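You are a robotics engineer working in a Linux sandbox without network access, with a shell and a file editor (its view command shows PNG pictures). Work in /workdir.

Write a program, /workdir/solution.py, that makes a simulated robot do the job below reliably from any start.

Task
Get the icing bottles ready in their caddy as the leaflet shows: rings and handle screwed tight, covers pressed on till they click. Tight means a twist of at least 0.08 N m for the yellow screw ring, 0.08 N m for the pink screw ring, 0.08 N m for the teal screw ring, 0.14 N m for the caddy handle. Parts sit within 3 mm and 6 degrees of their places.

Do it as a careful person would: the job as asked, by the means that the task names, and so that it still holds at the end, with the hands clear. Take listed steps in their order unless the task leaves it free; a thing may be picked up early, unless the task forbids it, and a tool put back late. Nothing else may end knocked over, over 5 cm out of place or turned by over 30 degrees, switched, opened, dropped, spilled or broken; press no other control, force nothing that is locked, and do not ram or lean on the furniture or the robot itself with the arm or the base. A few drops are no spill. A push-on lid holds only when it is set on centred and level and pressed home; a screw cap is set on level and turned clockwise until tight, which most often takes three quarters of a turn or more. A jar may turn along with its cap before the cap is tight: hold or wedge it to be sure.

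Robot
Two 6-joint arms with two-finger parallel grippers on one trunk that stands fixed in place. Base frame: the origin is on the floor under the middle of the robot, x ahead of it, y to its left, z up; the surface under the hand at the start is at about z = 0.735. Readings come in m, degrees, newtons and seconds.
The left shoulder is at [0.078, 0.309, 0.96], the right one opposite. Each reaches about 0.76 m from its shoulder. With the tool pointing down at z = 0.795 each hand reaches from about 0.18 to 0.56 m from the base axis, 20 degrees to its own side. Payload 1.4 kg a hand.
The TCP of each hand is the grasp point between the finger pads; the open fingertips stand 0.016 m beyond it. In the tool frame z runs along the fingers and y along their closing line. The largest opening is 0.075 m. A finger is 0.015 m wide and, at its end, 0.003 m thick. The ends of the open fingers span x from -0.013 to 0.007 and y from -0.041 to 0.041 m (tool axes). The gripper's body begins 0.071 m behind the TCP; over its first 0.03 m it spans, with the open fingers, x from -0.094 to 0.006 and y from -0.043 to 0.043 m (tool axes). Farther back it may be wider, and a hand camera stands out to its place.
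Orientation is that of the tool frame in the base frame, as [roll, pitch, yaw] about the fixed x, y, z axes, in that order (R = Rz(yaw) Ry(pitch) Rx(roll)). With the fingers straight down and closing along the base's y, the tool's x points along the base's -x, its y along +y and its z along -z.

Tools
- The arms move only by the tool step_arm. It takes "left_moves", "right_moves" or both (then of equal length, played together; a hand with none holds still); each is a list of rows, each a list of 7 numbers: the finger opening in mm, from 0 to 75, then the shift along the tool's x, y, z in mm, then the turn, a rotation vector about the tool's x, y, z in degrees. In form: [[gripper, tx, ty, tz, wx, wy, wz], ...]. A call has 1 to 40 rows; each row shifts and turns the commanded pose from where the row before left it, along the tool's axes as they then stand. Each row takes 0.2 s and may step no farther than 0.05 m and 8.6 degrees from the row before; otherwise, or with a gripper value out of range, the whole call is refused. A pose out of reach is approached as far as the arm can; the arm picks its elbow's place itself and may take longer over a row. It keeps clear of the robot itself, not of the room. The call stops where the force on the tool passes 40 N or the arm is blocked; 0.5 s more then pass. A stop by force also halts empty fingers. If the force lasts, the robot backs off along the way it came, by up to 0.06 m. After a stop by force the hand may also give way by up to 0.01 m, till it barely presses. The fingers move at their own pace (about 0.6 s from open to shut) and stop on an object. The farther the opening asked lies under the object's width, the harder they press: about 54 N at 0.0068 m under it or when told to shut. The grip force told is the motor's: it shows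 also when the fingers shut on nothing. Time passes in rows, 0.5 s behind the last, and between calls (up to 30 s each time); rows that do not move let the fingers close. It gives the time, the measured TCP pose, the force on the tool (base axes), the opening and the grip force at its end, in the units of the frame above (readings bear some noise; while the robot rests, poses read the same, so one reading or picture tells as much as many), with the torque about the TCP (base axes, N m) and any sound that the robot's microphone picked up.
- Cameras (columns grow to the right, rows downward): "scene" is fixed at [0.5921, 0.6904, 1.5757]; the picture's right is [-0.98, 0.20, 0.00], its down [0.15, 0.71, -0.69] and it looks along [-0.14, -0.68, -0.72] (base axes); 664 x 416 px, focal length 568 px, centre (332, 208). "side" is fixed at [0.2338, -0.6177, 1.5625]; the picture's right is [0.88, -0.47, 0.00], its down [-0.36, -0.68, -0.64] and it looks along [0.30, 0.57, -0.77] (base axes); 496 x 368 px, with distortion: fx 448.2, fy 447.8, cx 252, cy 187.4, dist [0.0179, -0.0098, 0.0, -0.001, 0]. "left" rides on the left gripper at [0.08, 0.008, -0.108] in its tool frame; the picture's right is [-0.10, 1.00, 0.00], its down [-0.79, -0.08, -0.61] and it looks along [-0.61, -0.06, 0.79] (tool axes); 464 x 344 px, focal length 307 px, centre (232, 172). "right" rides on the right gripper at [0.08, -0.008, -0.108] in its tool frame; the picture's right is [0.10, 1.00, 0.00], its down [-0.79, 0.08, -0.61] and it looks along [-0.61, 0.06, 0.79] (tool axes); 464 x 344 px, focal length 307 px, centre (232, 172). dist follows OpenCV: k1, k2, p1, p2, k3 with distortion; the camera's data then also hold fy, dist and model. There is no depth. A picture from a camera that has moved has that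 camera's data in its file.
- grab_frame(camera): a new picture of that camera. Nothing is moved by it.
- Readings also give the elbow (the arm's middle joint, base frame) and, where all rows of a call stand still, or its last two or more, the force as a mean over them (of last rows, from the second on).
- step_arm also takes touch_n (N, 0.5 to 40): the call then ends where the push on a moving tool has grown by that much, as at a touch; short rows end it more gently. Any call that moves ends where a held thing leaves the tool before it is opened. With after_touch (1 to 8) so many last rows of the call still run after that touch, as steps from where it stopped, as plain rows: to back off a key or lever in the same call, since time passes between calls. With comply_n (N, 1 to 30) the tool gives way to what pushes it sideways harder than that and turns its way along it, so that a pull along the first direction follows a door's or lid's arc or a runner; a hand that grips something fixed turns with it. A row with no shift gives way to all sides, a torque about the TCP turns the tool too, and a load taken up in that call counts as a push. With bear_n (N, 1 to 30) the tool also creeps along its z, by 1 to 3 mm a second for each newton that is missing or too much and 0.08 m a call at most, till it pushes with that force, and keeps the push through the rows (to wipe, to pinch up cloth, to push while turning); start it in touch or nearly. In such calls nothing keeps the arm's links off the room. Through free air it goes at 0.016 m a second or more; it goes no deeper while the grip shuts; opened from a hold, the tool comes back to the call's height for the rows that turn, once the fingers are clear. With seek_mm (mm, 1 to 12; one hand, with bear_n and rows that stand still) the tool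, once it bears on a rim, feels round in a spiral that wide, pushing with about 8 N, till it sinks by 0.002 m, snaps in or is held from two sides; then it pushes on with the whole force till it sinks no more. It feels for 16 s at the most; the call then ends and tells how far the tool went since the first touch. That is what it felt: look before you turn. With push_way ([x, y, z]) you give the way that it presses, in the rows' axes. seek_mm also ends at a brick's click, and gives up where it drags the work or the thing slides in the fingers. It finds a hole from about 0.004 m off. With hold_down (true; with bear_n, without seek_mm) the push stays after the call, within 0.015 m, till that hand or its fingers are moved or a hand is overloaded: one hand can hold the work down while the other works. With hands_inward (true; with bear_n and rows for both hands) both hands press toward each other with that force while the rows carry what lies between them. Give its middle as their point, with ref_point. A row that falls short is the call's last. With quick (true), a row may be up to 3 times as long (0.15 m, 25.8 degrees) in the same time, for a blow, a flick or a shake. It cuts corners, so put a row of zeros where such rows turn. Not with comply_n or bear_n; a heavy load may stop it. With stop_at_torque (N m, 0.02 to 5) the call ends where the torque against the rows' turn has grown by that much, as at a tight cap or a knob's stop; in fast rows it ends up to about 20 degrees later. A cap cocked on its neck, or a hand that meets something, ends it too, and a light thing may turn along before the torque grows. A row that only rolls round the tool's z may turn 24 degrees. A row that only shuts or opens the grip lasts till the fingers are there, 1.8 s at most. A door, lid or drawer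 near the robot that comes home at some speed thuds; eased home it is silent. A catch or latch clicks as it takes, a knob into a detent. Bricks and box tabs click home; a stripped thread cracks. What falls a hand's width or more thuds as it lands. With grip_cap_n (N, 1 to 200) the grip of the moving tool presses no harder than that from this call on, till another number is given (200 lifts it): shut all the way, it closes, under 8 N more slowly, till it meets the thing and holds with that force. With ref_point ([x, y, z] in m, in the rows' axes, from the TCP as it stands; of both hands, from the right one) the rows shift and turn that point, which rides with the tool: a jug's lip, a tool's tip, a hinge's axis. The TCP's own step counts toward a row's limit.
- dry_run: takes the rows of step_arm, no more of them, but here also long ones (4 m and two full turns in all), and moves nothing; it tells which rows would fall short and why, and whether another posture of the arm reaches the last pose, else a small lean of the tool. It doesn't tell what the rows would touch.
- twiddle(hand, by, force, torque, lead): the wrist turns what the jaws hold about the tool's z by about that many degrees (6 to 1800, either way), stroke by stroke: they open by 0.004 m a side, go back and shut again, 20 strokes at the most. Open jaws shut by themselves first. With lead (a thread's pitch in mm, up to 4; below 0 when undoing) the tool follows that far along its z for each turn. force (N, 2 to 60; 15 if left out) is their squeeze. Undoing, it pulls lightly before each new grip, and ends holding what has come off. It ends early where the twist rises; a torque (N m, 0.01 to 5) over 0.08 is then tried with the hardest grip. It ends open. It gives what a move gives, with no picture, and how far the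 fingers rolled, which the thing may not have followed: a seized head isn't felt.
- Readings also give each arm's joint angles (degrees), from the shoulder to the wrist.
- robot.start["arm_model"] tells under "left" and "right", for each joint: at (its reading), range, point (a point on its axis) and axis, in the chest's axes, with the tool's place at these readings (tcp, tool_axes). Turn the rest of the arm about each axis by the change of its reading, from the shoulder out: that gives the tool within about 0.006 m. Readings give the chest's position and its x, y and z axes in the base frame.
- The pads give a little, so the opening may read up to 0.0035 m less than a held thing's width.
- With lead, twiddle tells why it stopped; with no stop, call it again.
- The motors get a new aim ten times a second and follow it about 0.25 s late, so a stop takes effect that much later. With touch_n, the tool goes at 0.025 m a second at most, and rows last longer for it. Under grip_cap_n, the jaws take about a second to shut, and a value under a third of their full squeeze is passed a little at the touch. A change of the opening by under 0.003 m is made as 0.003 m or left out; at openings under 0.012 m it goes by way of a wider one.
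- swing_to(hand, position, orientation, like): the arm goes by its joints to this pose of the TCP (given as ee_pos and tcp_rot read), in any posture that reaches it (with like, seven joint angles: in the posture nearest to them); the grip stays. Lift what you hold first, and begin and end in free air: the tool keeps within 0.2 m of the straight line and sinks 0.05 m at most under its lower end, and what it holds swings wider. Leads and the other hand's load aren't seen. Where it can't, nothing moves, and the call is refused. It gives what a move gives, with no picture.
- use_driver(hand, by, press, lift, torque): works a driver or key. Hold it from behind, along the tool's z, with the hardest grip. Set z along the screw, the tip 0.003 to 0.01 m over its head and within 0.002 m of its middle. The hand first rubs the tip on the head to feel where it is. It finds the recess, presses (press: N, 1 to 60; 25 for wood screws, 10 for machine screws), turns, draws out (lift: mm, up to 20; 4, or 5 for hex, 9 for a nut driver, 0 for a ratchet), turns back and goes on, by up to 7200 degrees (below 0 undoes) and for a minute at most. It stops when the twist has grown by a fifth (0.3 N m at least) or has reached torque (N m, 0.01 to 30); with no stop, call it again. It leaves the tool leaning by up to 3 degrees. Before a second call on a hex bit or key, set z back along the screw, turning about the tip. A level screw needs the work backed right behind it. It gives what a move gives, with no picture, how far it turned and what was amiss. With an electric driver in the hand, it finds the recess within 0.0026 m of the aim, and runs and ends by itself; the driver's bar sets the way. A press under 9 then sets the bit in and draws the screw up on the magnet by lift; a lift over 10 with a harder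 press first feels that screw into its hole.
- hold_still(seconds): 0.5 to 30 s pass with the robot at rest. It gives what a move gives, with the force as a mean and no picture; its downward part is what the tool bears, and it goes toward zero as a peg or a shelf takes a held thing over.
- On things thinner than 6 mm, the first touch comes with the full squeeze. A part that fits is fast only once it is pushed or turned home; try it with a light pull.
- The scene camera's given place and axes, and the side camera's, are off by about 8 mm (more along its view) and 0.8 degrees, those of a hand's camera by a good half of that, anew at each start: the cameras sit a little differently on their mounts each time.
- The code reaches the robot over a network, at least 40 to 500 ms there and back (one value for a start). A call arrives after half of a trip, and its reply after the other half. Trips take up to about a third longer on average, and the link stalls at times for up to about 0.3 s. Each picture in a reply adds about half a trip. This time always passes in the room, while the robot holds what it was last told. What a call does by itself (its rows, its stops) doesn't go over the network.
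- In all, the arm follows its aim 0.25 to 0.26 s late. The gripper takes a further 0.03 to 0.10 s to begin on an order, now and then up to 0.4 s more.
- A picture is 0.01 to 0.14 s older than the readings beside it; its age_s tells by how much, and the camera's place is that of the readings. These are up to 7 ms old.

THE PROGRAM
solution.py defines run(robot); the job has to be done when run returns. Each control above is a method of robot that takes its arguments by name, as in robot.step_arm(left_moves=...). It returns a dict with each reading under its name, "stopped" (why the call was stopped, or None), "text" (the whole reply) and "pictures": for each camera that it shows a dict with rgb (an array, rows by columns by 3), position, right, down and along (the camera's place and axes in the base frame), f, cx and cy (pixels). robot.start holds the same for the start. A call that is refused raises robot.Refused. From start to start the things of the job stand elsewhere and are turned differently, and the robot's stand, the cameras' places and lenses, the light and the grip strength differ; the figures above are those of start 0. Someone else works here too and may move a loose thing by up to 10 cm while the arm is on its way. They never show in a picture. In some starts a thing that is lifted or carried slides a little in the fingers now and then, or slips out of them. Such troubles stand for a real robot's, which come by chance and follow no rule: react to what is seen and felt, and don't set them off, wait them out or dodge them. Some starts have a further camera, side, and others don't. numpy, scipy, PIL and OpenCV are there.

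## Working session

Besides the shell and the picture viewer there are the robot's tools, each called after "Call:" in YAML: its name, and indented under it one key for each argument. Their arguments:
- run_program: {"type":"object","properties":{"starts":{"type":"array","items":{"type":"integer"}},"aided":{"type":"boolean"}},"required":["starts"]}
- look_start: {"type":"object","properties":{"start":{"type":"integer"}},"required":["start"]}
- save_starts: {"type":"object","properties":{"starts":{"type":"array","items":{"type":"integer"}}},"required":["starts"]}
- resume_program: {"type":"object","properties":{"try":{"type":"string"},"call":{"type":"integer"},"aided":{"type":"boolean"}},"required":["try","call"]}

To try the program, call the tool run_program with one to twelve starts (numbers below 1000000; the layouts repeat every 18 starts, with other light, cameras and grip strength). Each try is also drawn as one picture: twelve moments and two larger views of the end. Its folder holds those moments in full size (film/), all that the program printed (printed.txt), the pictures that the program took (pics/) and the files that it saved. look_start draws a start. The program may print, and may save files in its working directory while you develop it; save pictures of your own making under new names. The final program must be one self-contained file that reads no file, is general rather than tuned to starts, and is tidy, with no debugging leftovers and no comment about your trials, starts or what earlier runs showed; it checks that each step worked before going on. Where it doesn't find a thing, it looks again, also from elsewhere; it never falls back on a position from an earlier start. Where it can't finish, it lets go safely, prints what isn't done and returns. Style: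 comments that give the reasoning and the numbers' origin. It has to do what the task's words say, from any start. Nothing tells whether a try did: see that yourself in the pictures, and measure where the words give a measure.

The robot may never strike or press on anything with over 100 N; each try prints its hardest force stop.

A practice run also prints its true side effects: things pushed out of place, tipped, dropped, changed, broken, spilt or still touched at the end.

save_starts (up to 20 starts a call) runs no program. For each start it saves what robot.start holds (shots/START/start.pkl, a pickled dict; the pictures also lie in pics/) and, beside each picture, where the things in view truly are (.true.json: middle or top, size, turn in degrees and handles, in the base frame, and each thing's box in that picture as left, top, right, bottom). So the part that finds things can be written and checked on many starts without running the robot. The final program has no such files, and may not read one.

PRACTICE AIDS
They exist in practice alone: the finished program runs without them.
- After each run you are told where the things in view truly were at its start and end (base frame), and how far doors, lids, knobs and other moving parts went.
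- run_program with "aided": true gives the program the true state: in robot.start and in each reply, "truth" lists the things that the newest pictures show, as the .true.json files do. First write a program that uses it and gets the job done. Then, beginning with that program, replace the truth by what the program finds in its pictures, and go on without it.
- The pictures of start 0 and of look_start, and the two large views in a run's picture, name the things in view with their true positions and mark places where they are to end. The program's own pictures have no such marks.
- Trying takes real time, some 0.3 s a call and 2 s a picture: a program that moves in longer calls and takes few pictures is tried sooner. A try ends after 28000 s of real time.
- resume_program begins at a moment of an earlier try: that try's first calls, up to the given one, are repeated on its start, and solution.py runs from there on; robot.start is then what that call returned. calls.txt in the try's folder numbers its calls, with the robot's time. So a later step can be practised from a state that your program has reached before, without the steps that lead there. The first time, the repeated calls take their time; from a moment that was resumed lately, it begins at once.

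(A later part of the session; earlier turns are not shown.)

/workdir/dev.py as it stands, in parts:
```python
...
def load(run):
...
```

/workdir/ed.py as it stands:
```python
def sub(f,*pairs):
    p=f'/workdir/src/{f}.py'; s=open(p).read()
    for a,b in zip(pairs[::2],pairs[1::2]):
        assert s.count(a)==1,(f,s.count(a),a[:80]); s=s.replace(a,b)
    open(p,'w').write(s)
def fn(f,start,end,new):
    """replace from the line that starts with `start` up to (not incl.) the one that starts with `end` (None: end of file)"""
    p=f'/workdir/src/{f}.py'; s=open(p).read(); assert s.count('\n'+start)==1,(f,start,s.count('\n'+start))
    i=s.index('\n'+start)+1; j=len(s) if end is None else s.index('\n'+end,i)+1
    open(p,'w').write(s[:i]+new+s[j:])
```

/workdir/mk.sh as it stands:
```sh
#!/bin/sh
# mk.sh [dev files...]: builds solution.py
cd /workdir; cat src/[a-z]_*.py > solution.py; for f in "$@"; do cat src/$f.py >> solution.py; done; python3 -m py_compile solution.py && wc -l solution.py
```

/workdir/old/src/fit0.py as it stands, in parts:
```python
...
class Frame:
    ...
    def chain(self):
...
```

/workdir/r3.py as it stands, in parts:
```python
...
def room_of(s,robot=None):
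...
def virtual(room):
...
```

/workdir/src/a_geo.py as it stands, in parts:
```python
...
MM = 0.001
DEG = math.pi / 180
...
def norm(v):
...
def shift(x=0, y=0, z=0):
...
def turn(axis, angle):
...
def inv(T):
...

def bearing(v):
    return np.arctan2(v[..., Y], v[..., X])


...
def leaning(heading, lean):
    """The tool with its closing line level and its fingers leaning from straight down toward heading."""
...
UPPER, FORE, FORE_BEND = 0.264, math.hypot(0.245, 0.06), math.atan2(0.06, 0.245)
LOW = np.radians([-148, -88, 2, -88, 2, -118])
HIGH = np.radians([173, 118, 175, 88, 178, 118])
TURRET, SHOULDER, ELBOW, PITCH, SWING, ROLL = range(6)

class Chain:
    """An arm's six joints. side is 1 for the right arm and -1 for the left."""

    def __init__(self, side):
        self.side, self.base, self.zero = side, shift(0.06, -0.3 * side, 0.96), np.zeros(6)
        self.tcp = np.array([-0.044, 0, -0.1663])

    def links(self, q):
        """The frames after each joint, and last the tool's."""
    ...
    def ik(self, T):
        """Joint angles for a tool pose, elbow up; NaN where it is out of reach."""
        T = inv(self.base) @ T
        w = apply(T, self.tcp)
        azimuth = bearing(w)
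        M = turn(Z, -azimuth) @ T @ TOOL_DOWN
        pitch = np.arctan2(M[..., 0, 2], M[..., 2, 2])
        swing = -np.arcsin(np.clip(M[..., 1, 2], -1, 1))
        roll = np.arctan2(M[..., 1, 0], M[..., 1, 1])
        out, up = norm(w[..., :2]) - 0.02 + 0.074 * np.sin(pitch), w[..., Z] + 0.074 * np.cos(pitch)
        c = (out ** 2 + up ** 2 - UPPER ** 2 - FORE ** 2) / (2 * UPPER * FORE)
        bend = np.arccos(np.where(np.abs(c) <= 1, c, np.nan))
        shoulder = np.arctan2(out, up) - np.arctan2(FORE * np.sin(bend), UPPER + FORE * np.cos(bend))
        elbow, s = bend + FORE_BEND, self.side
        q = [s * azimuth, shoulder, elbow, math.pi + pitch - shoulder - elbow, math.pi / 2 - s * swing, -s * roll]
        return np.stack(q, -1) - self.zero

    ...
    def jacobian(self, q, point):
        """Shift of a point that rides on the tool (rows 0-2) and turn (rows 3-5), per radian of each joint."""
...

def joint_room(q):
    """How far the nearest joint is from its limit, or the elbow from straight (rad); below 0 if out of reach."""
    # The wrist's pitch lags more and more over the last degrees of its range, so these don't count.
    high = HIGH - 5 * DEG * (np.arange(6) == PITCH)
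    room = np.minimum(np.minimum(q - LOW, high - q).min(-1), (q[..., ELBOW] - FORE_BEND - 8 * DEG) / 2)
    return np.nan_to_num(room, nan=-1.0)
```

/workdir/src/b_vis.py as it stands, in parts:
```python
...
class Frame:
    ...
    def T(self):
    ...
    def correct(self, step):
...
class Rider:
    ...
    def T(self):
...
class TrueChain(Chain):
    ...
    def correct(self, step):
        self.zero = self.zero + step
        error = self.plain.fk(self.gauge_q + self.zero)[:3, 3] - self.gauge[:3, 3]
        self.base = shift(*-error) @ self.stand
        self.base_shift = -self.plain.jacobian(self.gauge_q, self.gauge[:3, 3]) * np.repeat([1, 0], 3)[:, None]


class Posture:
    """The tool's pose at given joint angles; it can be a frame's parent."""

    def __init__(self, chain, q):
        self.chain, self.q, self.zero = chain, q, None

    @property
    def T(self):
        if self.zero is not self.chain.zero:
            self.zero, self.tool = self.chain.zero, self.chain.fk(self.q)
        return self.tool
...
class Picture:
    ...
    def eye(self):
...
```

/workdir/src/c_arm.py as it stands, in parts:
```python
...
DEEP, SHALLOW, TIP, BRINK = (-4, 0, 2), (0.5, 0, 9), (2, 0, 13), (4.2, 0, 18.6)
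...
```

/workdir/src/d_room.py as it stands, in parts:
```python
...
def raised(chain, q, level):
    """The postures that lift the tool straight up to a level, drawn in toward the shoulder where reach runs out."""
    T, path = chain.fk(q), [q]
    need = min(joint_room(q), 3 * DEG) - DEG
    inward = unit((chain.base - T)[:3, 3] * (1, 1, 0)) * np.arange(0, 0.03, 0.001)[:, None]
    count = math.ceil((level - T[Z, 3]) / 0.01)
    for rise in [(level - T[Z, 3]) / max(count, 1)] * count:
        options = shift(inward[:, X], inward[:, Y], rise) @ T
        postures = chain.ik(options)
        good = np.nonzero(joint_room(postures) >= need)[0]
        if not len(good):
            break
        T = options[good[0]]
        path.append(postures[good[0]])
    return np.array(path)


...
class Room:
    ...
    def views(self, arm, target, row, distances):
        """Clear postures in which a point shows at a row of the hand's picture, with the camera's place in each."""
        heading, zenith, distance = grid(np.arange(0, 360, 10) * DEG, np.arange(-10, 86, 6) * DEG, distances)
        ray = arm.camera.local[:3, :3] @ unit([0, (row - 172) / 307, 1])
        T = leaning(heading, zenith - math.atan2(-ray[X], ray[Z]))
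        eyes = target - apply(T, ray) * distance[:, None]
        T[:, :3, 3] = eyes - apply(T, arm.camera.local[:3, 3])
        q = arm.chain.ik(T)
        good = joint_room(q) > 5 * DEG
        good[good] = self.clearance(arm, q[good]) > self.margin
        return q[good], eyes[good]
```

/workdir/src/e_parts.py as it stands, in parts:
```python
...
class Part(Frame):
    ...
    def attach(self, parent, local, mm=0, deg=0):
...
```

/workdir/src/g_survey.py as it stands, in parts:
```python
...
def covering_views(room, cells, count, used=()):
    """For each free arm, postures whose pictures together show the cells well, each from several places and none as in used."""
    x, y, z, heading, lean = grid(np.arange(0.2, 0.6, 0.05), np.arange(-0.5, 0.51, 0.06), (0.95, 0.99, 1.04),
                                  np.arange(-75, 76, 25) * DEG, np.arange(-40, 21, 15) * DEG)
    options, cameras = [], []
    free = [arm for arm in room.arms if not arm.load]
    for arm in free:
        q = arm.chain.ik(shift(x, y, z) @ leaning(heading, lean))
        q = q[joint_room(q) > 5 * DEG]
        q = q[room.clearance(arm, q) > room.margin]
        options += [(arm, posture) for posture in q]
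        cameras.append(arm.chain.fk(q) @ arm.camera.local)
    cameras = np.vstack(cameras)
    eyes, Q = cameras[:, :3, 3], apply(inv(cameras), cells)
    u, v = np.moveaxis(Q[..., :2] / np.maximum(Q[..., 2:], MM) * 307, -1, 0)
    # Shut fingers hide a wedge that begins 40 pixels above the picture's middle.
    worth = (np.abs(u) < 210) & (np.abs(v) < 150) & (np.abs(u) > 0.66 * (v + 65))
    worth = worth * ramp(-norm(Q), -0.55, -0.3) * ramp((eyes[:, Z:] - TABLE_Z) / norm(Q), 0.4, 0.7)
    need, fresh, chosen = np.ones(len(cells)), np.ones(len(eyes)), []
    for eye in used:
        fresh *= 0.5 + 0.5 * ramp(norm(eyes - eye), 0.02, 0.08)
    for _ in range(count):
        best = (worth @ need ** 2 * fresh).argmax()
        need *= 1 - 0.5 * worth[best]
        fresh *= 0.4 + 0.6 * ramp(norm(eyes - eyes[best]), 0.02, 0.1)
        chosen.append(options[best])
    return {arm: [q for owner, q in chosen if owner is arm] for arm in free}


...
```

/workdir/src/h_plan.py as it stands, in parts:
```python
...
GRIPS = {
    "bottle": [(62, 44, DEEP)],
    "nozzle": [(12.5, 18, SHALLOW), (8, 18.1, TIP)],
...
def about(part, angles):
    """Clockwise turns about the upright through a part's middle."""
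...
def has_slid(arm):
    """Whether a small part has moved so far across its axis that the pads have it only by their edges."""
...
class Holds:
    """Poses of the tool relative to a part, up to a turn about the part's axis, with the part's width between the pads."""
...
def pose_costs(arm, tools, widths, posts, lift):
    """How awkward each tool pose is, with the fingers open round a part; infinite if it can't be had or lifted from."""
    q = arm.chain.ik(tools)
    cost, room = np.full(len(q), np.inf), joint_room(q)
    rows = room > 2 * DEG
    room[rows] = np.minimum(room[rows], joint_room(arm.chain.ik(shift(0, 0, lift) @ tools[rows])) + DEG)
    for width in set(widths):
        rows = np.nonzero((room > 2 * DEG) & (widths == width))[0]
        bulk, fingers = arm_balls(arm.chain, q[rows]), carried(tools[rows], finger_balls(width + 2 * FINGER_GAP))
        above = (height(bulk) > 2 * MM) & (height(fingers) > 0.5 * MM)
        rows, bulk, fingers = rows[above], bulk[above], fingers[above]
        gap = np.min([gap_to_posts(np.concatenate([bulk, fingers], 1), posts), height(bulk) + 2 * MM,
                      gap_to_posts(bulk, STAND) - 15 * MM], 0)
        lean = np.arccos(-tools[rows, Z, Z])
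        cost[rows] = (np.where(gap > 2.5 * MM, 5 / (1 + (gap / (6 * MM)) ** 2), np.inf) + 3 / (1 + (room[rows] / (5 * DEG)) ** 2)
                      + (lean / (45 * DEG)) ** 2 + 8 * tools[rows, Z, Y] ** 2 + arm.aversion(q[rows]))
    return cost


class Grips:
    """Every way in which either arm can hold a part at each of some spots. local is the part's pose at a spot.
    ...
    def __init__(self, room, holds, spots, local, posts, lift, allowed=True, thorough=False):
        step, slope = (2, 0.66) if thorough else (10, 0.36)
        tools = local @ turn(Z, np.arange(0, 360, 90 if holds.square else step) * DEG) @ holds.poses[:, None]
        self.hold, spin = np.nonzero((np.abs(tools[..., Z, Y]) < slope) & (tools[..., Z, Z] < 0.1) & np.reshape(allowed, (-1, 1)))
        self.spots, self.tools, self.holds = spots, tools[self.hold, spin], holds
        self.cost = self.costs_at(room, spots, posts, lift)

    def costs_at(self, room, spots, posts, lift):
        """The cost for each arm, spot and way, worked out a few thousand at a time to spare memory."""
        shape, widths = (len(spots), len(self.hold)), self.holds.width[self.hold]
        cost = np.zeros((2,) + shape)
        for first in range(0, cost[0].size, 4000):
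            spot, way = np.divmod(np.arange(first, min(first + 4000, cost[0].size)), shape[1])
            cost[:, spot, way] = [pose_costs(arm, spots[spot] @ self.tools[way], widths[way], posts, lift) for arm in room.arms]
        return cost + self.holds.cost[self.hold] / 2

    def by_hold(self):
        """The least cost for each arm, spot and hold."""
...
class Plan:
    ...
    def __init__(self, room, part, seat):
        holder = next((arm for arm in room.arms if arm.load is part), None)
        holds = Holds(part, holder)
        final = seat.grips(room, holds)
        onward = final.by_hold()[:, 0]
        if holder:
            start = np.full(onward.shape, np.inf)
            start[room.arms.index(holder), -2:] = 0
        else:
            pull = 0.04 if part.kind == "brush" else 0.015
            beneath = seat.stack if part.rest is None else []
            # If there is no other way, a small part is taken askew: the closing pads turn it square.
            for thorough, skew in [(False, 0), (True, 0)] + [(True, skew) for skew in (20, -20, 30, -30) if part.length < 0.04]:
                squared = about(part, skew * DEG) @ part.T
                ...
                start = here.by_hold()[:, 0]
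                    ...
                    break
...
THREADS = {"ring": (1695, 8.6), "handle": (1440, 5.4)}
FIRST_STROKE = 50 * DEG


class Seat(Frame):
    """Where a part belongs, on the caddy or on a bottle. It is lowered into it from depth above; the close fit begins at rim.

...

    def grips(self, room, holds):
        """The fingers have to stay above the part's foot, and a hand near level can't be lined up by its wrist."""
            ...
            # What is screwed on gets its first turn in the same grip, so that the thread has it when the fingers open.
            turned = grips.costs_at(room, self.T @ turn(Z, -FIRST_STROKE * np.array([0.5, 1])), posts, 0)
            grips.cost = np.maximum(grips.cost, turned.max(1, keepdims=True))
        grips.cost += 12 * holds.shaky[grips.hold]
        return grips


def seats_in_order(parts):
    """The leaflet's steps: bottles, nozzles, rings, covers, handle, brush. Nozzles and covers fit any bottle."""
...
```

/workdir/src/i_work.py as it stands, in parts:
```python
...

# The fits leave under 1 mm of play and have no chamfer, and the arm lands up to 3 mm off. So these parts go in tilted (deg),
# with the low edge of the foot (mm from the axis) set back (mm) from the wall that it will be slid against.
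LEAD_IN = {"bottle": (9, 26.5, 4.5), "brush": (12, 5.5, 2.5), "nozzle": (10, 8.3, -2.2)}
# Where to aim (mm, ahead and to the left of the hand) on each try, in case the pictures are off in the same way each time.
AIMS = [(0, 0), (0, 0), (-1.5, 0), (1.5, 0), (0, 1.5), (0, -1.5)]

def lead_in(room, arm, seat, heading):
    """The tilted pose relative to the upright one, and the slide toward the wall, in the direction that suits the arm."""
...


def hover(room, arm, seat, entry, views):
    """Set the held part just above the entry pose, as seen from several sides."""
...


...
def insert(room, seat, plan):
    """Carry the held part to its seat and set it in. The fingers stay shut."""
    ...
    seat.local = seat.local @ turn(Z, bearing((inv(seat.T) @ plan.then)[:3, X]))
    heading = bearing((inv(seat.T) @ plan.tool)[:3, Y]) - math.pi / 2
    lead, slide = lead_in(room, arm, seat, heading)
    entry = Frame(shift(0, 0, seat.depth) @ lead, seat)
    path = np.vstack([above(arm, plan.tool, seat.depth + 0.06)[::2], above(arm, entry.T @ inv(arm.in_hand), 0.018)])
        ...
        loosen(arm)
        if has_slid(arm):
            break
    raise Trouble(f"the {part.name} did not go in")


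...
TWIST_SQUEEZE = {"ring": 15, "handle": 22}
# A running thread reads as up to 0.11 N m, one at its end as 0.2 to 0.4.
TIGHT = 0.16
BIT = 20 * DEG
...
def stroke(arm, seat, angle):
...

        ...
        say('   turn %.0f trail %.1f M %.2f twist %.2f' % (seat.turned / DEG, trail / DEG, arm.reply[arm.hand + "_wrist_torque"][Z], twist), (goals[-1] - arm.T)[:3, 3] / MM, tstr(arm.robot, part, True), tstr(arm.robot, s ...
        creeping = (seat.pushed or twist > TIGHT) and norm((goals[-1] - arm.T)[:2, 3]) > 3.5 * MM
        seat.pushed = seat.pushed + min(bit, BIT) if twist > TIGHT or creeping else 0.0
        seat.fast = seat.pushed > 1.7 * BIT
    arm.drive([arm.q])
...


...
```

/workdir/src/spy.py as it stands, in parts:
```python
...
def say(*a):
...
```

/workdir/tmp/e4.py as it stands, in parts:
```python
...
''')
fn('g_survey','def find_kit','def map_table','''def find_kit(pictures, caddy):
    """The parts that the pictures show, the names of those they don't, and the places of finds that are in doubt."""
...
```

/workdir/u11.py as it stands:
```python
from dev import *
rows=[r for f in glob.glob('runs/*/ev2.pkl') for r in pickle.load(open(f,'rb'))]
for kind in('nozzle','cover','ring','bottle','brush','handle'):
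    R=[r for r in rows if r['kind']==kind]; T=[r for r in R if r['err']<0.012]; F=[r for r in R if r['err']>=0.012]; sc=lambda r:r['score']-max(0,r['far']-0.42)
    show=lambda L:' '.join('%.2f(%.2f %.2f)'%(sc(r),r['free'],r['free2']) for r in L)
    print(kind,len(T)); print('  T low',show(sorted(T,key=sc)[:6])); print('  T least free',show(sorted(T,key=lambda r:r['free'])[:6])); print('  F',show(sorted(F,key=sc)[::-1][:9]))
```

```bash
cd /workdir && cp -r src old/src_019b && cat > tmp/e5.py <<'E'
import sys; sys.path.insert(0,'/workdir')
from ed import *
# reach
sub('a_geo','''

def joint_room(q):
    """How far the nearest joint is from its limit, or the elbow from straight (rad); below 0 if out of reach."""
    # The wrist's pitch lags more and more over the last degrees of its range, so these don't count.
    high = HIGH - 5 * DEG * (np.arange(6) == PITCH)
    room = np.minimum(np.minimum(q - LOW, high - q).min(-1), (q[..., ELBOW] - FORE_BEND - 8 * DEG) / 2)
    return np.nan_to_num(room, nan=-1.0)
''','',
'''def bearing(v):''','''def bend_for(span):
    """The angle between upper arm and forearm that puts the wrist so far from the shoulder; NaN if none does."""
    cosine = (span ** 2 - UPPER ** 2 - FORE ** 2) / (2 * UPPER * FORE)
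    return np.arccos(np.where(np.abs(cosine) <= 1, cosine, np.nan))


def bearing(v):''')
s=open('/workdir/src/a_geo.py').read()
i=s.index('def bend_for'); j=s.index('def bearing'); blk=s[i:j]; s=s[:i]+s[j:]
s=s.replace('class Chain:',blk+'class Chain:'); open('/workdir/src/a_geo.py','w').write(s)
sub('a_geo','''        c = (out ** 2 + up ** 2 - UPPER ** 2 - FORE ** 2) / (2 * UPPER * FORE)
        bend = np.arccos(np.where(np.abs(c) <= 1, c, np.nan))
''','''        bend = bend_for(np.hypot(out, up))
''')
sub('b_vis','''        self.base_shift = -self.plain.jacobian(self.gauge_q, self.gauge[:3, 3]) * np.repeat([1, 0], 3)[:, None]
''','''        self.base_shift = -self.plain.jacobian(self.gauge_q, self.gauge[:3, 3]) * np.repeat([1, 0], 3)[:, None]

    def joint_room(self, q):
        """How far the nearest joint is from its limit, or the elbow from straight (rad); below 0 if out of reach."""
        # The wrist's pitch lags more and more over the last degrees of its range, so these don't count.
        room = np.minimum(q - LOW, HIGH - 5 * DEG * (np.arange(6) == PITCH) - q).min(-1)
        # The shift doesn't make the arm any longer, so the elbow may truly be straighter than it reads.
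        turret, shoulder, elbow = np.moveaxis((q + self.zero)[..., :PITCH], -1, 0)
        out, up = (UPPER * part(shoulder) + FORE * part(shoulder + elbow - FORE_BEND) for part in (np.sin, np.cos))
        wrist = np.stack([out * np.cos(turret), out * np.sin(turret) * self.side, up], -1) + (self.base - self.stand)[:3, 3]
        bend = np.minimum(q[..., ELBOW] - FORE_BEND - 8 * DEG, bend_for(norm(wrist)) - 5 * DEG)
        return np.nan_to_num(np.minimum(room, bend / 2), nan=-1.0)
''')
sub('d_room','need = min(joint_room(q)','need = min(chain.joint_room(q)','np.nonzero(joint_room(postures)','np.nonzero(chain.joint_room(postures)','good = joint_room(q) > 5','good = arm.chain.joint_room(q) > 5')
sub('g_survey','q = q[joint_room(q)','q = q[arm.chain.joint_room(q)')
sub('h_plan','np.inf), joint_room(q)','np.inf), arm.chain.joint_room(q)','room[rows], joint_room(arm','room[rows], arm.chain.joint_room(arm',
# leads
'''        self.cost = self.costs_at(room, spots, posts, lift)

    def costs_at(self, room, spots, posts, lift):''','''        self.cost = self.costs_at(room, spots, self.tools, posts, lift)

    def costs_at(self, room, spots, tools, posts, lift):''',
'spots[spot] @ self.tools[way], widths[way]','spots[spot] @ tools[way], widths[way]',
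'''np.array([0.5, 1])), posts, 0)
            grips.cost = np.maximum(grips.cost, turned.max(1, keepdims=True))
''','''np.array([0.5, 1])), grips.tools, posts, 0)
            grips.cost = np.maximum(grips.cost, turned.max(1, keepdims=True))
        if self.part.kind in LEAD_IN:
            rim = self.T[None] @ shift(0, 0, self.rim)
            tilted = [grips.costs_at(room, rim, lead @ grips.tools, posts, 0.015) for lead in self.leads(grips.tools)[0]]
            grips.cost = np.maximum(grips.cost, np.min(tilted, 0))
''',
'''    def grips(self, room, holds):''','''    def leads(self, tools):
        """For tool poses relative to the seat: each way to tilt the part for its entry, and the slide that goes with it."""
        tilt, edge, back = LEAD_IN[self.part.kind]
        # A bottle leads with a corner. Round parts tilt about the closing line, round which they are also least surely known.
        square = self.part.kind == "bottle"
        ways = turn(Z, np.add.outer(np.radians([45, 135, 225, 315] if square else [90, -90]), bearing(tools[..., :3, Y]) * (not square)))
        return ways @ shift((edge - back) * MM) @ turn(Y, tilt * DEG) @ shift(-edge * MM) @ inv(ways), ways @ shift(back * MM) @ inv(ways)

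    def grips(self, room, holds):''',
'''FIRST_STROKE = 50 * DEG
''','''FIRST_STROKE = 50 * DEG
# The fits leave under 1 mm of play and have no chamfer, and the arm lands up to 3 mm off. So these parts go in tilted (deg),
# with the low edge of the foot (mm from the axis) set back (mm) from the wall that it will be slid against.
LEAD_IN = {"bottle": (9, 26.5, 4.5), "brush": (12, 5.5, 2.5), "nozzle": (10, 8.3, -2.2)}
''',
'''            pull = 0.04 if part.kind == "brush" else 0.015
''','''            # The hand has to be able to come straight down past a bottle's top, and to draw the brush out of its stand.
            pull = {"bottle": 0.055, "brush": 0.04}.get(part.kind, 0.015)
''')
sub('i_work','''# The fits leave under 1 mm of play and have no chamfer, and the arm lands up to 3 mm off. So these parts go in tilted (deg),
# with the low edge of the foot (mm from the axis) set back (mm) from the wall that it will be slid against.
LEAD_IN = {"bottle": (9, 26.5, 4.5), "brush": (12, 5.5, 2.5), "nozzle": (10, 8.3, -2.2)}
''','')
fn('i_work','def lead_in','def hover','''def lead_in(room, arm, seat, planned, heading):
    """The tilted pose relative to the upright one, and the slide toward the wall, in the direction that suits the arm."""
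    if seat.part.kind not in LEAD_IN:
        return np.eye(4), np.eye(4)
    leads, slides = seat.leads(planned)
    widths, posts = np.full(len(leads), arm.width), room.posts([seat.part] + seat.stack)
    as_held, as_planned = (pose_costs(arm, seat.T @ shift(0, 0, seat.rim) @ leads @ hold, widths, posts, 0.015)
                           for hold in (inv(arm.in_hand), planned))
    # On meeting something a leaning hand gives way forward, which helps a slide that goes forward too.
    forward = (turn(Z, -heading) @ slides)[:, X, 3] * (seat.part.kind != "bottle")
    best = (np.minimum(as_held, as_planned + 10) - 300 * forward).argmin()
    say('  lead', best, as_held, as_planned)
    return leads[best], slides[best]


''')
sub('i_work','''    heading = bearing((inv(seat.T) @ plan.tool)[:3, Y]) - math.pi / 2
    lead, slide = lead_in(room, arm, seat, heading)
''','''    planned, meant = inv(seat.T) @ plan.tool, seat.T
    heading = bearing(planned[:3, Y]) - math.pi / 2
    lead, slide = lead_in(room, arm, seat, planned, heading)
''','''        if has_slid(arm):
            break
''','''        # If the caddy gives way, the hand is pushing on something, and another grip is needed.
        if has_slid(arm) or norm((seat.T - meant)[:2, 3]) > 6 * MM:
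            break
''',
'''# A running thread reads as up to 0.11 N m, one at its end as 0.2 to 0.4.
TIGHT = 0.16''','''# A running thread reads as up to 0.12 N m, one at its end as 0.2 to 0.4, or as less while the pads creep.
RUNNING, TIGHT = 0.125, 0.16''',
'''        creeping = (seat.pushed or twist > TIGHT) and norm((goals[-1] - arm.T)[:2, 3]) > 3.5 * MM
        seat.pushed = seat.pushed + min(bit, BIT) if twist > TIGHT or creeping else 0.0
''','''        creeping = (seat.pushed or twist > RUNNING) and norm((goals[-1] - arm.T)[:2, 3]) > 2.7 * MM
        seat.pushed = seat.pushed + min(bit, BIT) if twist > TIGHT or creeping else seat.pushed * (twist > RUNNING)
''')
E
python3 tmp/e5.py && ./mk.sh spy go && grep -n "joint_room" *.py | grep -v solution | cut -c1-80; cat tmp/u10_0.txt; ls -la runs/*/ev2.pkl | head -30
```

```text
2363 solution.py
k3.py:11:  T=here.tools[0]; q=a.chain.ik(T); r=joint_room(q)
-rw-r--r-- 1 agent agent 6794 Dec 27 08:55 runs/018_start1/ev2.pkl
-rw-r--r-- 1 agent agent 8942 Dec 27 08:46 runs/018_start10/ev2.pkl
-rw-r--r-- 1 agent agent 7541 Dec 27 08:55 runs/018_start13/ev2.pkl
-rw-r--r-- 1 agent agent 8939 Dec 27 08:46 runs/018_start15/ev2.pkl
-rw-r--r-- 1 agent agent 7263 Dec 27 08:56 runs/018_start16/ev2.pkl
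-rw-r--r-- 1 agent agent 7772 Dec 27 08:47 runs/018_start17/ev2.pkl
-rw-r--r-- 1 agent agent 6655 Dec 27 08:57 runs/018_start2/ev2.pkl
-rw-r--r-- 1 agent agent 6757 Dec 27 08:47 runs/018_start4/ev2.pkl
-rw-r--r-- 1 agent agent 7262 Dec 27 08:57 runs/018_start7/ev2.pkl
-rw-r--r-- 1 agent agent 8605 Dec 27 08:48 runs/018_start8/ev2.pkl
-rw-r--r-- 1 agent agent 7974 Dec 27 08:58 runs/019_start100/ev2.pkl
-rw-r--r-- 1 agent agent 9279 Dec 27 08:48 runs/019_start101/ev2.pkl
-rw-r--r-- 1 agent agent 7122 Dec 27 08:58 runs/019_start102/ev2.pkl
-rw-r--r-- 1 agent agent 8943 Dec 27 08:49 runs/019_start103/ev2.pkl
-rw-r--r-- 1 agent agent 7264 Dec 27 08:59 runs/019_start104/ev2.pkl
-rw-r--r-- 1 agent agent 8943 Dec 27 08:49 runs/019_start105/ev2.pkl
-rw-r--r-- 1 agent agent 6657 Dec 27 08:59 runs/019_start106/ev2.pkl
-rw-r--r-- 1 agent agent 7773 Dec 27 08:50 runs/019_start107/ev2.pkl
-rw-r--r-- 1 agent agent 7125 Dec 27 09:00 runs/019_start108/ev2.pkl
-rw-r--r-- 1 agent agent 8430 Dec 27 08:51 runs/019_start109/ev2.pkl
-rw-r--r-- 1 agent agent 6379 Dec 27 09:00 runs/019_start110/ev2.pkl
-rw-r--r-- 1 agent agent 8433 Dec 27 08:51 runs/019_start111/ev2.pkl
```

```bash
cd /workdir && (python3 u10.py 1 > tmp/u10_1.txt 2>&1; python3 u11.py > tmp/u11.txt 2>&1) & cd /workdir; ls -d runs/*/ck00* | sed 's/.*start//;s/\/.*//' | sort -n | uniq | tr '\n' ' '; cat > w8.py <<'E'
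from r3 import *
pitch=float(sys.argv[1])
for s in sys.argv[2:]:
    room=room_of(s)
    for a in room.arms: a.chain.correct(np.radians([0,0,0,pitch,0,0])-a.chain.zero)
    print(s,pitch,' | '.join(virtual(room)),flush=True)
E
timeout 570 python3 w8.py -4 0 1 2 3 4 5; cat tmp/u11.txt
```

```text
0 1 2 3 4 5 6 7 8 9 10 11 12 13 14 15 16 17 100 102 103 104 105 107 108 109 110 111 0 -4.0 bo:3.2 l48>48 | bo:0.9 l16>16 | bo:1.1 l16>16 | no:2.5 r36>36 | no:3.3 r48>48 | no:1.8 l32>32 | ri:2.2 r40>40 | ri:1.7 r32>32 | ri:0.9 r20>20 | co:6.3 r3>3s0 r33>64 (23s) | co:3.6 r33>64 | co:3.1 r33>64 | ha:5.4 l5w12>5s0 l31w30>56 | br:nan l12>12
1 -4.0 bo:1.5 r28>28 | bo:1.7 l32>32 | bo:1.8 r32>32 | no:1.2 l20>20 | no:1.6 r28>28 | no:0.8 r12>12 | ri:1.5 r28>28 | ri:0.9 l8>8 | ri:0.7 r16>16 | co:6.5 r11>11s0 r33>64 (20s) | co:3.2 r33>64 | co:5.1 r49>48 | ha:5.9 r15w30>76 | br:nan l12>12
2 -4.0 bo:2.3 l36>36 | bo:1.0 l16>16 | bo:2.1 l32>32 | no:2.4 l36>36 | no:1.0 l12>12 | no:1.3 r24>24 | ri:2.8 l40>40 | ri:2.3 r40>40 | ri:5.7 r52>52 | co:FAIL | co:6.1 r5>5s0 r33>64 (18s) | co:3.2 r33>64 | ha:6.5 l16w12>13s0 l31w30>56 | br:nan l12>12
3 -4.0 bo:1.5 l20>20 | bo:0.9 l12>12 | bo:0.8 l8>8 | no:1.1 r20>20 | no:0.9 l12>12 | no:1.1 l24>24 | ri:1.2 r24>24 | ri:0.6 r12>12 | ri:0.9 r16>16 | co:7.9 r33>33s0 l33>64 (23s) | co:3.5 r33>64 | co:3.3 r33>64 | ha:6.6 l27w12>25s0 r31w30>56 | br:nan l12>12
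4 -4.0 bo:4.2 l52>52 | bo:1.8 l32>32 | bo:FAIL | no:3.9 r48>48 | no:1.8 l32>32 | no:1.8 r32>32 | ri:6.2 r52>52 | ri:3.0 r44>44 | ri:1.8 r36>36 | co:9.4 r10>3s0 r33>64 (23s) | co:6.2 r3>3s0 r33>64 (17s) | co:11.5 r44w31>8s0 r33>64 (18s) | ha:5.9 l15w30>15s0 l31w30>56 | br:2.1 l32>32
5 -4.0 bo:1.4 l24>24 | bo:1.0 l16>16 | bo:2.8 l44>44 | no:1.4 l24>24 | no:2.8 r40>40 | no:2.9 r44>44 | ri:1.5 l28>28 | ri:2.0 r36>36 | ri:3.6 r48>48 | co:6.7 r1>1s0 r33>64 (22s) | co:3.3 r33>64 | co:6.4 r11>11s0 l33>64 (25s) | ha:8.1 l32w30>68 | br:nan l12>12/workdir/src/h_plan.py:67: RuntimeWarning: invalid value encountered in arccos
  lean = np.arccos(-tools[rows, Z, Z])
cat: tmp/u11.txt: No such file or directory
```

```bash
cd /workdir && cat > tmp/e6.py <<'E'
import sys; sys.path.insert(0,'/workdir')
from ed import *
sub('h_plan','lean = np.arccos(-tools[rows, Z, Z])','lean = np.arccos(np.clip(-tools[rows, Z, Z], -1, 1))',
'''            # The hand has to be able to come straight down past a bottle's top, and to draw the brush out of its stand.
            pull = {"bottle": 0.055, "brush": 0.04}.get(part.kind, 0.015)
            beneath = seat.stack if part.rest is None else []
            # If there is no other way, a small part is taken askew: the closing pads turn it square.
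            for thorough, skew in [(False, 0), (True, 0)] + [(True, skew) for skew in (20, -20, 30, -30) if part.length < 0.04]:
                squared = about(part, skew * DEG) @ part.T
                here = Grips(room, holds, np.eye(4)[None], squared, room.posts([part] + beneath), pull, thorough=thorough)
''','''            # The hand should come straight down past a bottle's top, and has to draw the brush straight out of its stand.
            lift = {"bottle": 0.055, "brush": 0.04}.get(part.kind, 0.015)
            posts = room.posts([part] + (seat.stack if part.rest is None else []))
            # If there is no other way, the hand comes in slanting, and a small part is taken askew: the pads turn it square.
            searches = [(False, lift, 0), (True, lift, 0), (True, 0.6 * lift, 0), (True, 0.3 * lift, 0)]
            for thorough, lift, skew in searches + [(True, 0.005, skew) for skew in (20, -20, 30, -30) if part.length < 0.04]:
                squared = about(part, skew * DEG) @ part.T
                here = Grips(room, holds, np.eye(4)[None], squared, posts, lift, thorough=thorough)
''')
E
python3 tmp/e6.py; timeout 570 python3 w8.py -4 2 4 6 7 8; cat tmp/u11.txt
```

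```text
2 -4.0 bo:2.3 l36>36 | bo:1.0 l16>16 | bo:2.1 l32>32 | no:2.4 l36>36 | no:1.0 l12>12 | no:1.3 r24>24 | ri:2.8 l40>40 | ri:2.3 r40>40 | ri:5.7 r52>52 | co:FAIL | co:6.1 r5>5s0 r33>64 (18s) | co:3.2 r33>64 | ha:6.5 l16w12>13s0 l31w30>56 | br:1.4 l12>12
4 -4.0 bo:4.2 l52>52 | bo:1.8 l32>32 | bo:FAIL | no:3.9 r48>48 | no:1.8 l32>32 | no:1.8 r32>32 | ri:6.2 r52>52 | ri:3.0 r44>44 | ri:1.8 r36>36 | co:9.4 r10>3s0 r33>64 (21s) | co:6.2 r3>3s0 r33>64 | co:11.5 r44w31>8s0 r33>64 (15s) | ha:5.9 l15w30>15s0 l31w30>56 | br:2.1 l32>32
6 -4.0 bo:1.1 l16>16 | bo:0.9 l12>12 | bo:0.7 l0>0 | no:3.5 r48>48 | no:2.0 r32>32 | no:0.6 l0>0 | ri:2.8 l44>44 | ri:1.1 l16>16 | ri:0.9 l20>20 | co:6.6 r7>7s0 l33>64 (22s) | co:12.8 l47>47s0 r33>64 (23s) | co:3.2 r33>64 | ha:6.7 l29w30>27s0 l31w30>56 | br:1.2 l0>0
7 -4.0 bo:2.0 r20>20 | bo:1.4 l24>24 | bo:1.7 l28>28 | no:1.0 r16>16 | no:1.6 r32>32 | no:0.9 r12>12 | ri:0.9 r20>20 | ri:2.9 r36>36 | ri:0.6 r12>12 | co:6.0 r50>48 | co:5.5 l50>48 | co:6.2 r7>7s0 r33>64 (21s) | ha:5.7 r5w12>5s0 r31w30>56 | br:1.5 l16>16
8 -4.0 bo:1.6 l28>28 | bo:0.9 l16>16 | bo:6.2 l56>56 | no:3.0 l44>44 | no:0.7 l12>12 | no:1.5 l20>20 | ri:3.2 l44>44 | ri:2.9 r44>44 | ri:1.2 l20>20 | co:3.7 r33>64 | co:6.3 r15>15s0 r33>64 (25s) | co:5.5 r49>48 | ha:5.3 l1w12>1s0 l31w30>56 | br:1.3 l12>12
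nozzle 66
  T low 0.37(0.00 0.00) 0.40(0.00 0.00) 0.42(0.00 0.00) 0.42(0.00 0.00) 0.44(0.00 0.00) 0.44(0.00 0.00)
  T least free 0.67(0.00 0.00) 0.59(0.00 0.00) 0.57(0.00 0.00) 0.50(0.00 0.00) 0.42(0.00 0.00) 0.37(0.00 0.00)
  F 0.29(0.00 0.00) 0.29(0.00 0.00) 0.28(0.00 0.00) 0.27(0.00 0.00) 0.27(0.00 0.00) 0.27(0.00 0.00) 0.26(0.00 0.00) 0.25(0.00 0.00) 0.25(0.00 0.00)
cover 66
  T low 0.49(0.00 0.00) 0.51(0.00 0.00) 0.51(0.00 0.00) 0.54(0.00 0.00) 0.55(0.00 0.00) 0.56(0.00 0.00)
  T least free 0.73(0.00 0.00) 0.65(0.00 0.00) 0.64(0.00 0.00) 0.72(0.00 0.00) 0.69(0.00 0.00) 0.62(0.00 0.00)
  F 0.34(0.00 0.00) 0.34(0.00 0.00) 0.34(0.00 0.00) 0.32(0.00 0.00) 0.31(0.00 0.00) 0.30(0.00 0.00) 0.30(0.00 0.00) 0.28(0.00 0.00) 0.28(0.00 0.00)
ring 66
  T low 0.50(0.00 0.00) 0.56(0.00 0.00) 0.57(0.00 0.00) 0.59(0.00 0.00) 0.61(0.00 0.00) 0.61(0.00 0.00)
  T least free 0.75(0.00 0.00) 0.76(0.00 0.00) 0.78(0.00 0.00) 0.63(0.00 0.00) 0.82(0.00 0.00) 0.79(0.00 0.00)
  F 0.14(0.00 0.00) 0.14(0.00 0.00) 0.13(0.00 0.00) 0.12(0.00 0.00) 0.11(0.00 0.00) 0.11(0.00 0.00) 0.11(0.00 0.00) 0.11(0.00 0.00) 0.10(0.00 0.00)
bottle 66
  T low 0.24(0.00 0.00) 0.30(0.00 0.00) 0.35(0.00 0.00) 0.35(0.00 0.00) 0.36(0.00 0.00) 0.37(0.00 0.00)
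  T least free 0.35(0.00 0.00) 0.47(0.00 0.00) 0.54(0.00 0.00) 0.45(0.00 0.00) 0.53(0.00 0.00) 0.24(0.00 0.00)
  F 0.16(0.00 0.00) 0.13(0.00 0.00) 0.12(0.00 0.00) 0.11(0.00 0.00) 0.11(0.00 0.00) 0.10(0.00 0.00) 0.09(0.00 0.00) 0.09(0.00 0.00) 0.09(0.00 0.00)
brush 22
  T low 0.21(0.00 0.00) 0.28(0.00 0.00) 0.31(0.00 0.00) 0.35(0.00 0.00) 0.36(0.00 0.00) 0.36(0.00 0.00)
  T least free 0.37(0.00 0.00) 0.21(0.00 0.00) 0.36(0.00 0.00) 0.43(0.00 0.00) 0.37(0.00 0.00) 0.31(0.00 0.00)
  F 0.13(0.00 0.00) 0.12(0.00 0.00) 0.09(0.00 0.00) 0.08(0.00 0.00) 0.07(0.00 0.00) 0.07(0.00 0.00) 0.07(0.00 0.00) 0.06(0.00 0.00) 0.06(0.00 0.00)
handle 22
  T low 0.30(0.00 0.00) 0.30(0.00 0.00) 0.32(0.00 0.00) 0.33(0.00 0.00) 0.36(0.00 0.00) 0.37(0.00 0.00)
  T least free 0.54(0.00 0.00) 0.65(0.00 0.00) 0.37(0.00 0.00) 0.71(0.00 0.00) 0.45(0.00 0.00) 0.33(0.00 0.00)
  F 0.32(0.00 0.00) 0.30(0.00 0.00) 0.27(0.00 0.00) 0.25(0.00 0.00) 0.25(0.00 0.00) 0.25(0.00 0.00) 0.23(0.00 0.00) 0.22(0.00 0.00) 0.21(0.00 0.00)
```

```bash
cd /workdir && python3 - <<'E'
from r3 import *
rows=[r for f in sorted(glob.glob('runs/*/ev2.pkl')) for r in pickle.load(open(f,'rb'))]
sc=lambda r:r['score']-max(0,r['far']-0.42)
for run in sorted({r['run'] for r in rows}):
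    R=[r for r in rows if r['run']==run and r['kind']=='handle']
    F=max([r for r in R if r['err']>0.012],key=sc,default=None)
    print(run,['%.2f'%sc(r) for r in R if r['err']<0.012],F and ('%.2f'%sc(F),F['at']/MM))
for pitch in (-4,-3,-2,0,4):
    room=room_of(4)
    for a in room.arms: a.chain.correct(np.radians([0,0,0,pitch,0,0])-a.chain.zero)
    seats=seats_in_order(room.parts)
    for s in seats[:2]: s.part.attach(s,np.eye(4))
    seat=seats[2]; part=seat.part; holds=Holds(part)
    print(pitch,part.name,part.middle/MM,bearing(part.T[:3,0])/DEG,'seat',seat.grips(room,holds).by_hold()[:,0].min(1))
    for lift in (.055,.033,.016,0):
        h=Grips(room,holds,np.eye(4)[None],part.T,room.posts([part]),lift,thorough=True).by_hold()[:,0]
        print('  ',lift,h.min(1),[(k*4-180) for k in np.nonzero(np.isfinite(h).any(0))[0]][:0], np.isfinite(h).sum(1), (h+seat.grips(room,holds).by_hold()[:,0]).min())
E
```

```text
018_start1 ['0.57'] ('0.16', array([308.8, -11.7, 746.9]))
018_start10 ['0.73'] ('0.13', array([463.2,  80.5, 746.9]))
018_start13 ['0.55'] ('0.14', array([376.5, 159.8, 746.9]))
018_start15 ['0.33'] ('0.27', array([317.1,  -0.1, 746.6]))
018_start16 ['0.52'] ('0.18', array([447.1, -16.3, 746.9]))
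018_start17 ['0.44'] ('0.16', array([428.7,  23.5, 746.9]))
018_start2 ['0.37'] ('0.15', array([519.7, 230.5, 746.9]))
018_start4 ['0.59'] ('0.22', array([584.5, -11.2, 746.9]))
018_start7 ['0.54'] ('0.30', array([406.3,  60.3, 746.9]))
018_start8 ['0.60'] ('0.19', array([438.0,  36.8, 746.9]))
019_start100 ['0.71'] ('0.25', array([336.0,  59.1, 747.1]))
019_start101 ['0.67'] ('0.20', array([506.8, 315.7, 746.9]))
019_start102 ['0.30'] ('0.12', array([361.2, 307.9, 746.9]))
019_start103 ['0.65'] ('0.14', array([377.6, 158.5, 746.9]))
019_start104 ['0.65'] ('0.20', array([419.4, -29.1, 746.9]))
019_start105 ['0.36'] ('0.21', array([328.0,   0.5, 747.0]))
019_start106 ['0.47'] ('0.17', array([451.8,   4.9, 746.9]))
019_start107 ['0.45'] ('0.23', array([ 514.5, -174.2,  746.9]))
019_start108 ['0.42'] ('0.32', array([350.1,  58.5, 747.0]))
019_start109 ['0.71'] ('0.12', array([ 402.4, -256.9,  747.0]))
019_start110 ['0.32'] ('0.17', array([551.9, 251.6, 747.0]))
019_start111 ['0.30'] ('0.25', array([421.2,  59.7, 746.9]))
-4 teal bottle [ 750.4 -151.8  785.9] 40.63996304823775 seat [1.7 1.1]
   0.055 [inf inf] [] [0 0] inf
   0.033 [inf inf] [] [0 0] inf
   0.016 [inf inf] [] [0 0] inf
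   0 [inf inf] [] [0 0] inf
-3 teal bottle [ 750.4 -151.8  785.9] 40.63996304823775 seat [1.7 1.1]
   0.055 [inf inf] [] [0 0] inf
   0.033 [inf inf] [] [0 0] inf
   0.016 [inf inf] [] [0 0] inf
   0 [inf inf] [] [0 0] inf
-2 teal bottle [ 750.4 -151.8  785.9] 40.63996304823775 seat [1.6 1.1]
   0.055 [inf inf] [] [0 0] inf
   0.033 [inf inf] [] [0 0] inf
   0.016 [inf inf] [] [0 0] inf
   0 [inf inf] [] [0 0] inf
0 teal bottle [ 750.4 -151.8  785.9] 40.63996304823775 seat [1.5 1.0]
   0.055 [inf 6.2] [] [0 1] 8.620804223043914
   0.033 [inf 6.2] [] [0 1] 8.620804223043914
   0.016 [inf 6.2] [] [0 1] 8.620804223043914
   0 [inf 6.2] [] [0 1] 8.620804223043914
4 teal bottle [ 750.4 -151.8  785.9] 40.63996304823775 seat [1.5 1.0]
   0.055 [inf 5.8] [] [0 1] 8.254555819500656
   0.033 [inf 5.8] [] [0 1] 8.254555819500656
   0.016 [inf 5.8] [] [0 1] 8.254555819500656
   0 [inf 5.8] [] [0 1] 8.254555819500656
```

```bash
cd /workdir && python3 - <<'E'
from r3 import *
room=room_of(4)
seats=seats_in_order(room.parts)
for s in seats[:2]: s.part.attach(s,np.eye(4))
seat=seats[2]; part=seat.part; arm=room.arms[1]
print(np.array(room.posts([part])[4:6]))
for pitch in (-4,0):
  for a in room.arms: a.chain.correct(np.radians([0,0,0,pitch,0,0])-a.chain.zero)
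  for along,width,pad,skew in ((62,44,DEEP,0),(62,44,SHALLOW,0),(62,44,TIP,0),(68,44,SHALLOW,0),(62,44,DEEP,-15),(87,23.8,SHALLOW,-28)):
    leans=np.arange(40,92,4)
    T=part.T@turn(Z,(skew+round((40.6-bearing(part.T[:3,0])/DEG)/90)*90)*DEG)@shift(0,0,along*MM)@leaning(0,leans*DEG)@shift(*np.multiply(pad,-MM))
    q=arm.chain.ik(T)
    print(pitch,along,pad,skew); print('   room',arm.chain.joint_room(q)/DEG); print('   cost',pose_costs(arm,T,np.full(len(T),width*MM),room.posts([part]),0.055))
    if pad==DEEP and not skew: print('   q',q[6]/DEG,q[9]/DEG); 
E
```

```text
[[ 1.0 -1.0  1.0  1.0  0.2  1.1]
 [ 0.2 -0.7  0.6 -0.7  0.2  0.9]]
-4 62 (-4, 0, 2) 0
   room [-57.3 -57.3 -57.3 -57.3 -57.3 -57.3 -57.3 -57.3   3.6   7.0   8.7   9.5   9.3]
   cost [inf inf inf inf inf inf inf inf inf inf inf inf inf]
   q [  6.0   nan   nan   nan  59.1 -16.7] [  4.9  87.4  35.7 -11.3  55.4  -9.7]
-4 62 (0.5, 0, 9) 0
   room [-57.3 -57.3 -57.3 -57.3 -57.3 -57.3 -57.3   1.3   6.9   9.7  11.4  12.1  12.1]
   cost [inf inf inf inf inf inf inf inf inf inf inf inf inf]
-4 62 (2, 0, 13) 0
   room [-57.3 -57.3 -57.3 -57.3 -57.3 -57.3 -57.3   3.9   8.5  11.1  12.7  13.4  13.4]
   cost [inf inf inf inf inf inf inf 5.8 inf inf inf inf inf]
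-4 68 (0.5, 0, 9) 0
   room [-57.3 -57.3 -57.3 -57.3 -57.3 -57.3 -57.3   1.6   7.1  10.0  11.7  12.5  12.6]
   cost [inf inf inf inf inf inf inf inf inf inf inf inf inf]
-4 62 (-4, 0, 2) -15
   room [-57.3 -57.3 -57.3 -57.3 -57.3 -57.3   5.4  10.0  12.8  14.7  15.9  16.5  16.5]
   cost [inf inf inf inf inf inf inf inf inf inf inf inf inf]
-4 87 (0.5, 0, 9) -28
   room [-57.3 -57.3 -57.3 -57.3 -57.3   4.4  10.7  14.5  17.3  19.2  20.6  21.5  21.8]
   cost [inf inf inf inf inf inf 3.0 2.9 3.3 4.9 inf inf inf]
0 62 (-4, 0, 2) 0
   room [-57.3 -57.3 -57.3 -57.3 -57.3 -57.3   5.4   9.8  12.6  14.4  15.5  16.0  15.9]
   cost [inf inf inf inf inf inf 6.2 inf inf inf inf inf inf]
   q [  6.1  83.4  32.6   5.4  59.2 -16.6] [  5.0  80.1  50.6 -22.9  55.5  -9.6]
0 62 (0.5, 0, 9) 0
   room [-57.3 -57.3 -57.3 -57.3 -57.3  -0.9   7.6  11.7  14.4  16.2  17.4  17.9  17.9]
   cost [inf inf inf inf inf inf 4.6 5.7 inf inf inf inf inf]
0 62 (2, 0, 13) 0
   room [-57.3 -57.3 -57.3 -57.3 -57.3   2.1   8.9  12.7  15.4  17.2  18.3  18.9  18.9]
   cost [inf inf inf inf inf inf 3.9 4.4 inf inf inf inf inf]
0 68 (0.5, 0, 9) 0
   room [-57.3 -57.3 -57.3 -57.3 -57.3  -1.1   7.7  11.8  14.5  16.4  17.6  18.2  18.3]
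   cost [inf inf inf inf inf inf 4.7 4.4 inf inf inf inf inf]
0 62 (-4, 0, 2) -15
   room [-57.3 -57.3 -57.3 -57.3   2.2   9.4  13.5  16.3  18.4  19.9  20.9  21.3  21.3]
   cost [inf inf inf inf inf 3.6 inf inf inf inf inf inf inf]
0 87 (0.5, 0, 9) -28
   room [-57.3 -57.3 -57.3 -57.3   7.0  12.8  16.7  19.6  21.9  23.6  24.8  25.5  25.8]
   cost [inf inf inf inf 4.3 2.6 2.6 2.8 3.2 4.8 inf inf inf]
```

```bash
cd /workdir && python3 - <<'E'
from ed import *
sub('h_plan','"bottle": [(62, 44, DEEP)],','"bottle": [(62, 44, DEEP), (67, 44, TIP)],')
E
(timeout 560 python3 w8.py -4 4 9 10 11 12 13 > tmp/a.txt 2>&1 &  timeout 560 python3 w8.py -4 14 15 16 17 > tmp/b.txt 2>&1;  timeout 200 python3 w8.py -2 2 >> tmp/b.txt; wait); cat tmp/a.txt tmp/b.txt
```

```text
4 -4.0 bo:4.2 l52>52 | bo:1.8 l32>32 | bo:13.0 r68>22s1 r38>52 | no:3.9 r48>48 | no:1.8 l32>32 | no:1.8 r32>32 | ri:6.2 r52>52 | ri:3.0 r44>44 | ri:1.8 r36>36 | co:9.4 r10>3s0 r33>64 (23s) | co:6.2 r3>3s0 r33>64 (16s) | co:11.5 r44w31>8s0 r33>64 (17s) | ha:5.9 l15w30>15s0 l31w30>56 | br:2.1 l32>32
9 -4.0 bo:1.3 l20>20 | bo:1.2 l20>20 | bo:7.1 l60>60 | no:2.5 r40>40 | no:0.6 l8>8 | no:4.6 r52>52 | ri:1.3 l24>24 | ri:2.2 r40>40 | ri:0.9 l20>20 | co:7.7 r15>15s0 r33>64 (21s) | co:6.7 r1>1s0 r33>64 (20s) | co:5.3 r49>48 | ha:10.1 l28w12>5s0 r31w30>56 | br:1.2 l8>8
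10 -4.0 bo:2.0 l28>28 | bo:1.2 l20>20 | bo:2.3 l36>36 | no:2.5 r40>40 | no:1.1 r20>20 | no:1.0 l16>16 | ri:4.3 r48>48 | ri:1.2 l24>24 | ri:2.0 r36>36 | co:6.4 r5>5s0 r33>64 (24s) | co:6.3 r7>7s0 r33>64 (23s) | co:3.3 r33>64 | ha:3.5 l18w30>72 | br:1.1 l8>8
11 -4.0 bo:1.4 l24>24 | bo:2.4 l40>40 | bo:1.1 l16>16 | no:1.8 r32>32 | no:1.7 r28>28 | no:1.4 r28>28 | ri:2.0 r36>36 | ri:2.3 l36>36 | ri:2.0 r36>36 | co:3.3 r33>64 | co:5.3 r49>48 | co:6.4 r11>11s0 r33>64 (22s) | ha:3.3 l25w30>64 | br:1.1 l4>4
12 -4.0 bo:5.7 r60>60 | bo:0.8 l8>8 | bo:1.4 l16>16 | no:0.9 r16>16 | no:0.8 r16>16 | no:0.8 r0>0 | ri:1.3 r24>24 | ri:0.6 r12>12 | ri:0.9 r8>8 | co:6.4 r1>1s0 r33>64 (18s) | co:7.1 r29>29s0 r33>64 (21s) | co:3.6 r33>64 | ha:6.1 l18w30>72 | br:1.9 l12>12
13 -4.0 bo:1.0 l16>16 | bo:0.8 l12>12 | bo:0.8 l12>12 | no:1.0 l20>20 | no:0.7 l4>4 | no:2.8 l40>40 | ri:3.2 l44>44 | ri:2.0 r36>36 | ri:3.9 r48>48 | co:6.3 r5>5s0 l33>64 (22s) | co:6.9 r15>15s0 r33>64 (22s) | co:5.1 l49>48 | ha:5.9 l19w30>19s0 l31w30>56 | br:1.2 l8>8
14 -4.0 bo:1.7 l28>28 | bo:0.7 l12>12 | bo:1.3 l12>12 | no:1.3 l24>24 | no:0.7 l4>4 | no:3.8 l48>48 | ri:2.3 l40>40 | ri:2.3 r40>40 | ri:1.2 r24>24 | co:6.8 r19>19s0 r33>64 (19s) | co:9.8 r48w31>7s0 r33>64 (21s) | co:5.2 l49>48 | ha:2.7 l35w30>52 | br:1.2 l12>12
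15 -4.0 bo:6.5 l56>56 | bo:1.5 l16>16 | bo:1.3 r24>24 | no:1.3 r24>24 | no:0.9 r16>16 | no:0.7 r8>8 | ri:1.5 r28>28 | ri:4.2 l48>48 | ri:0.8 r12>12 | co:10.8 r47>47s0 l33>64 (21s) | co:3.1 r33>64 | co:5.1 r49>48 | ha:5.8 r13w12>13s0 r31w30>56 | br:1.6 l16>16
16 -4.0 bo:2.2 l36>36 | bo:1.3 r24>24 | bo:1.6 l20>20 | no:2.0 l32>32 | no:4.7 l52>52 | no:3.3 r48>48 | ri:3.7 r48>48 | ri:1.3 r28>28 | ri:1.8 l32>32 | co:3.7 r33>64 | co:7.6 r11>11s0 r33>64 (24s) | co:5.9 r34>64 | ha:6.4 l22w30>19s0 l31w30>56 | br:1.3 l12>12
17 -4.0 bo:2.2 r32>32 | bo:7.9 l64>64 | bo:1.0 r12>12 | no:1.5 r28>28 | no:1.0 r16>16 | no:0.7 r12>12 | ri:1.6 r32>32 | ri:1.0 r20>20 | ri:0.7 r16>16 | co:6.8 r15>15s0 r33>64 (24s) | co:3.2 r33>64 | co:5.1 r49>48 | ha:3.7 l18w30>72 | br:1.8 l24>24
2 -2.0 bo:2.1 l36>36 | bo:1.0 l16>16 | bo:1.9 l32>32 | no:2.4 l36>36 | no:1.0 l16>16 | no:1.3 r24>24 | ri:2.6 l40>40 | ri:2.2 r36>36 | ri:5.0 r52>52 | co:22.6 l54>44s1 l36>36 (19s) | co:6.1 r5>5s0 r33>64 (19s) | co:3.1 r33>64 | ha:6.5 l16w12>13s0 l31w30>56 | br:1.2 l8>8
```

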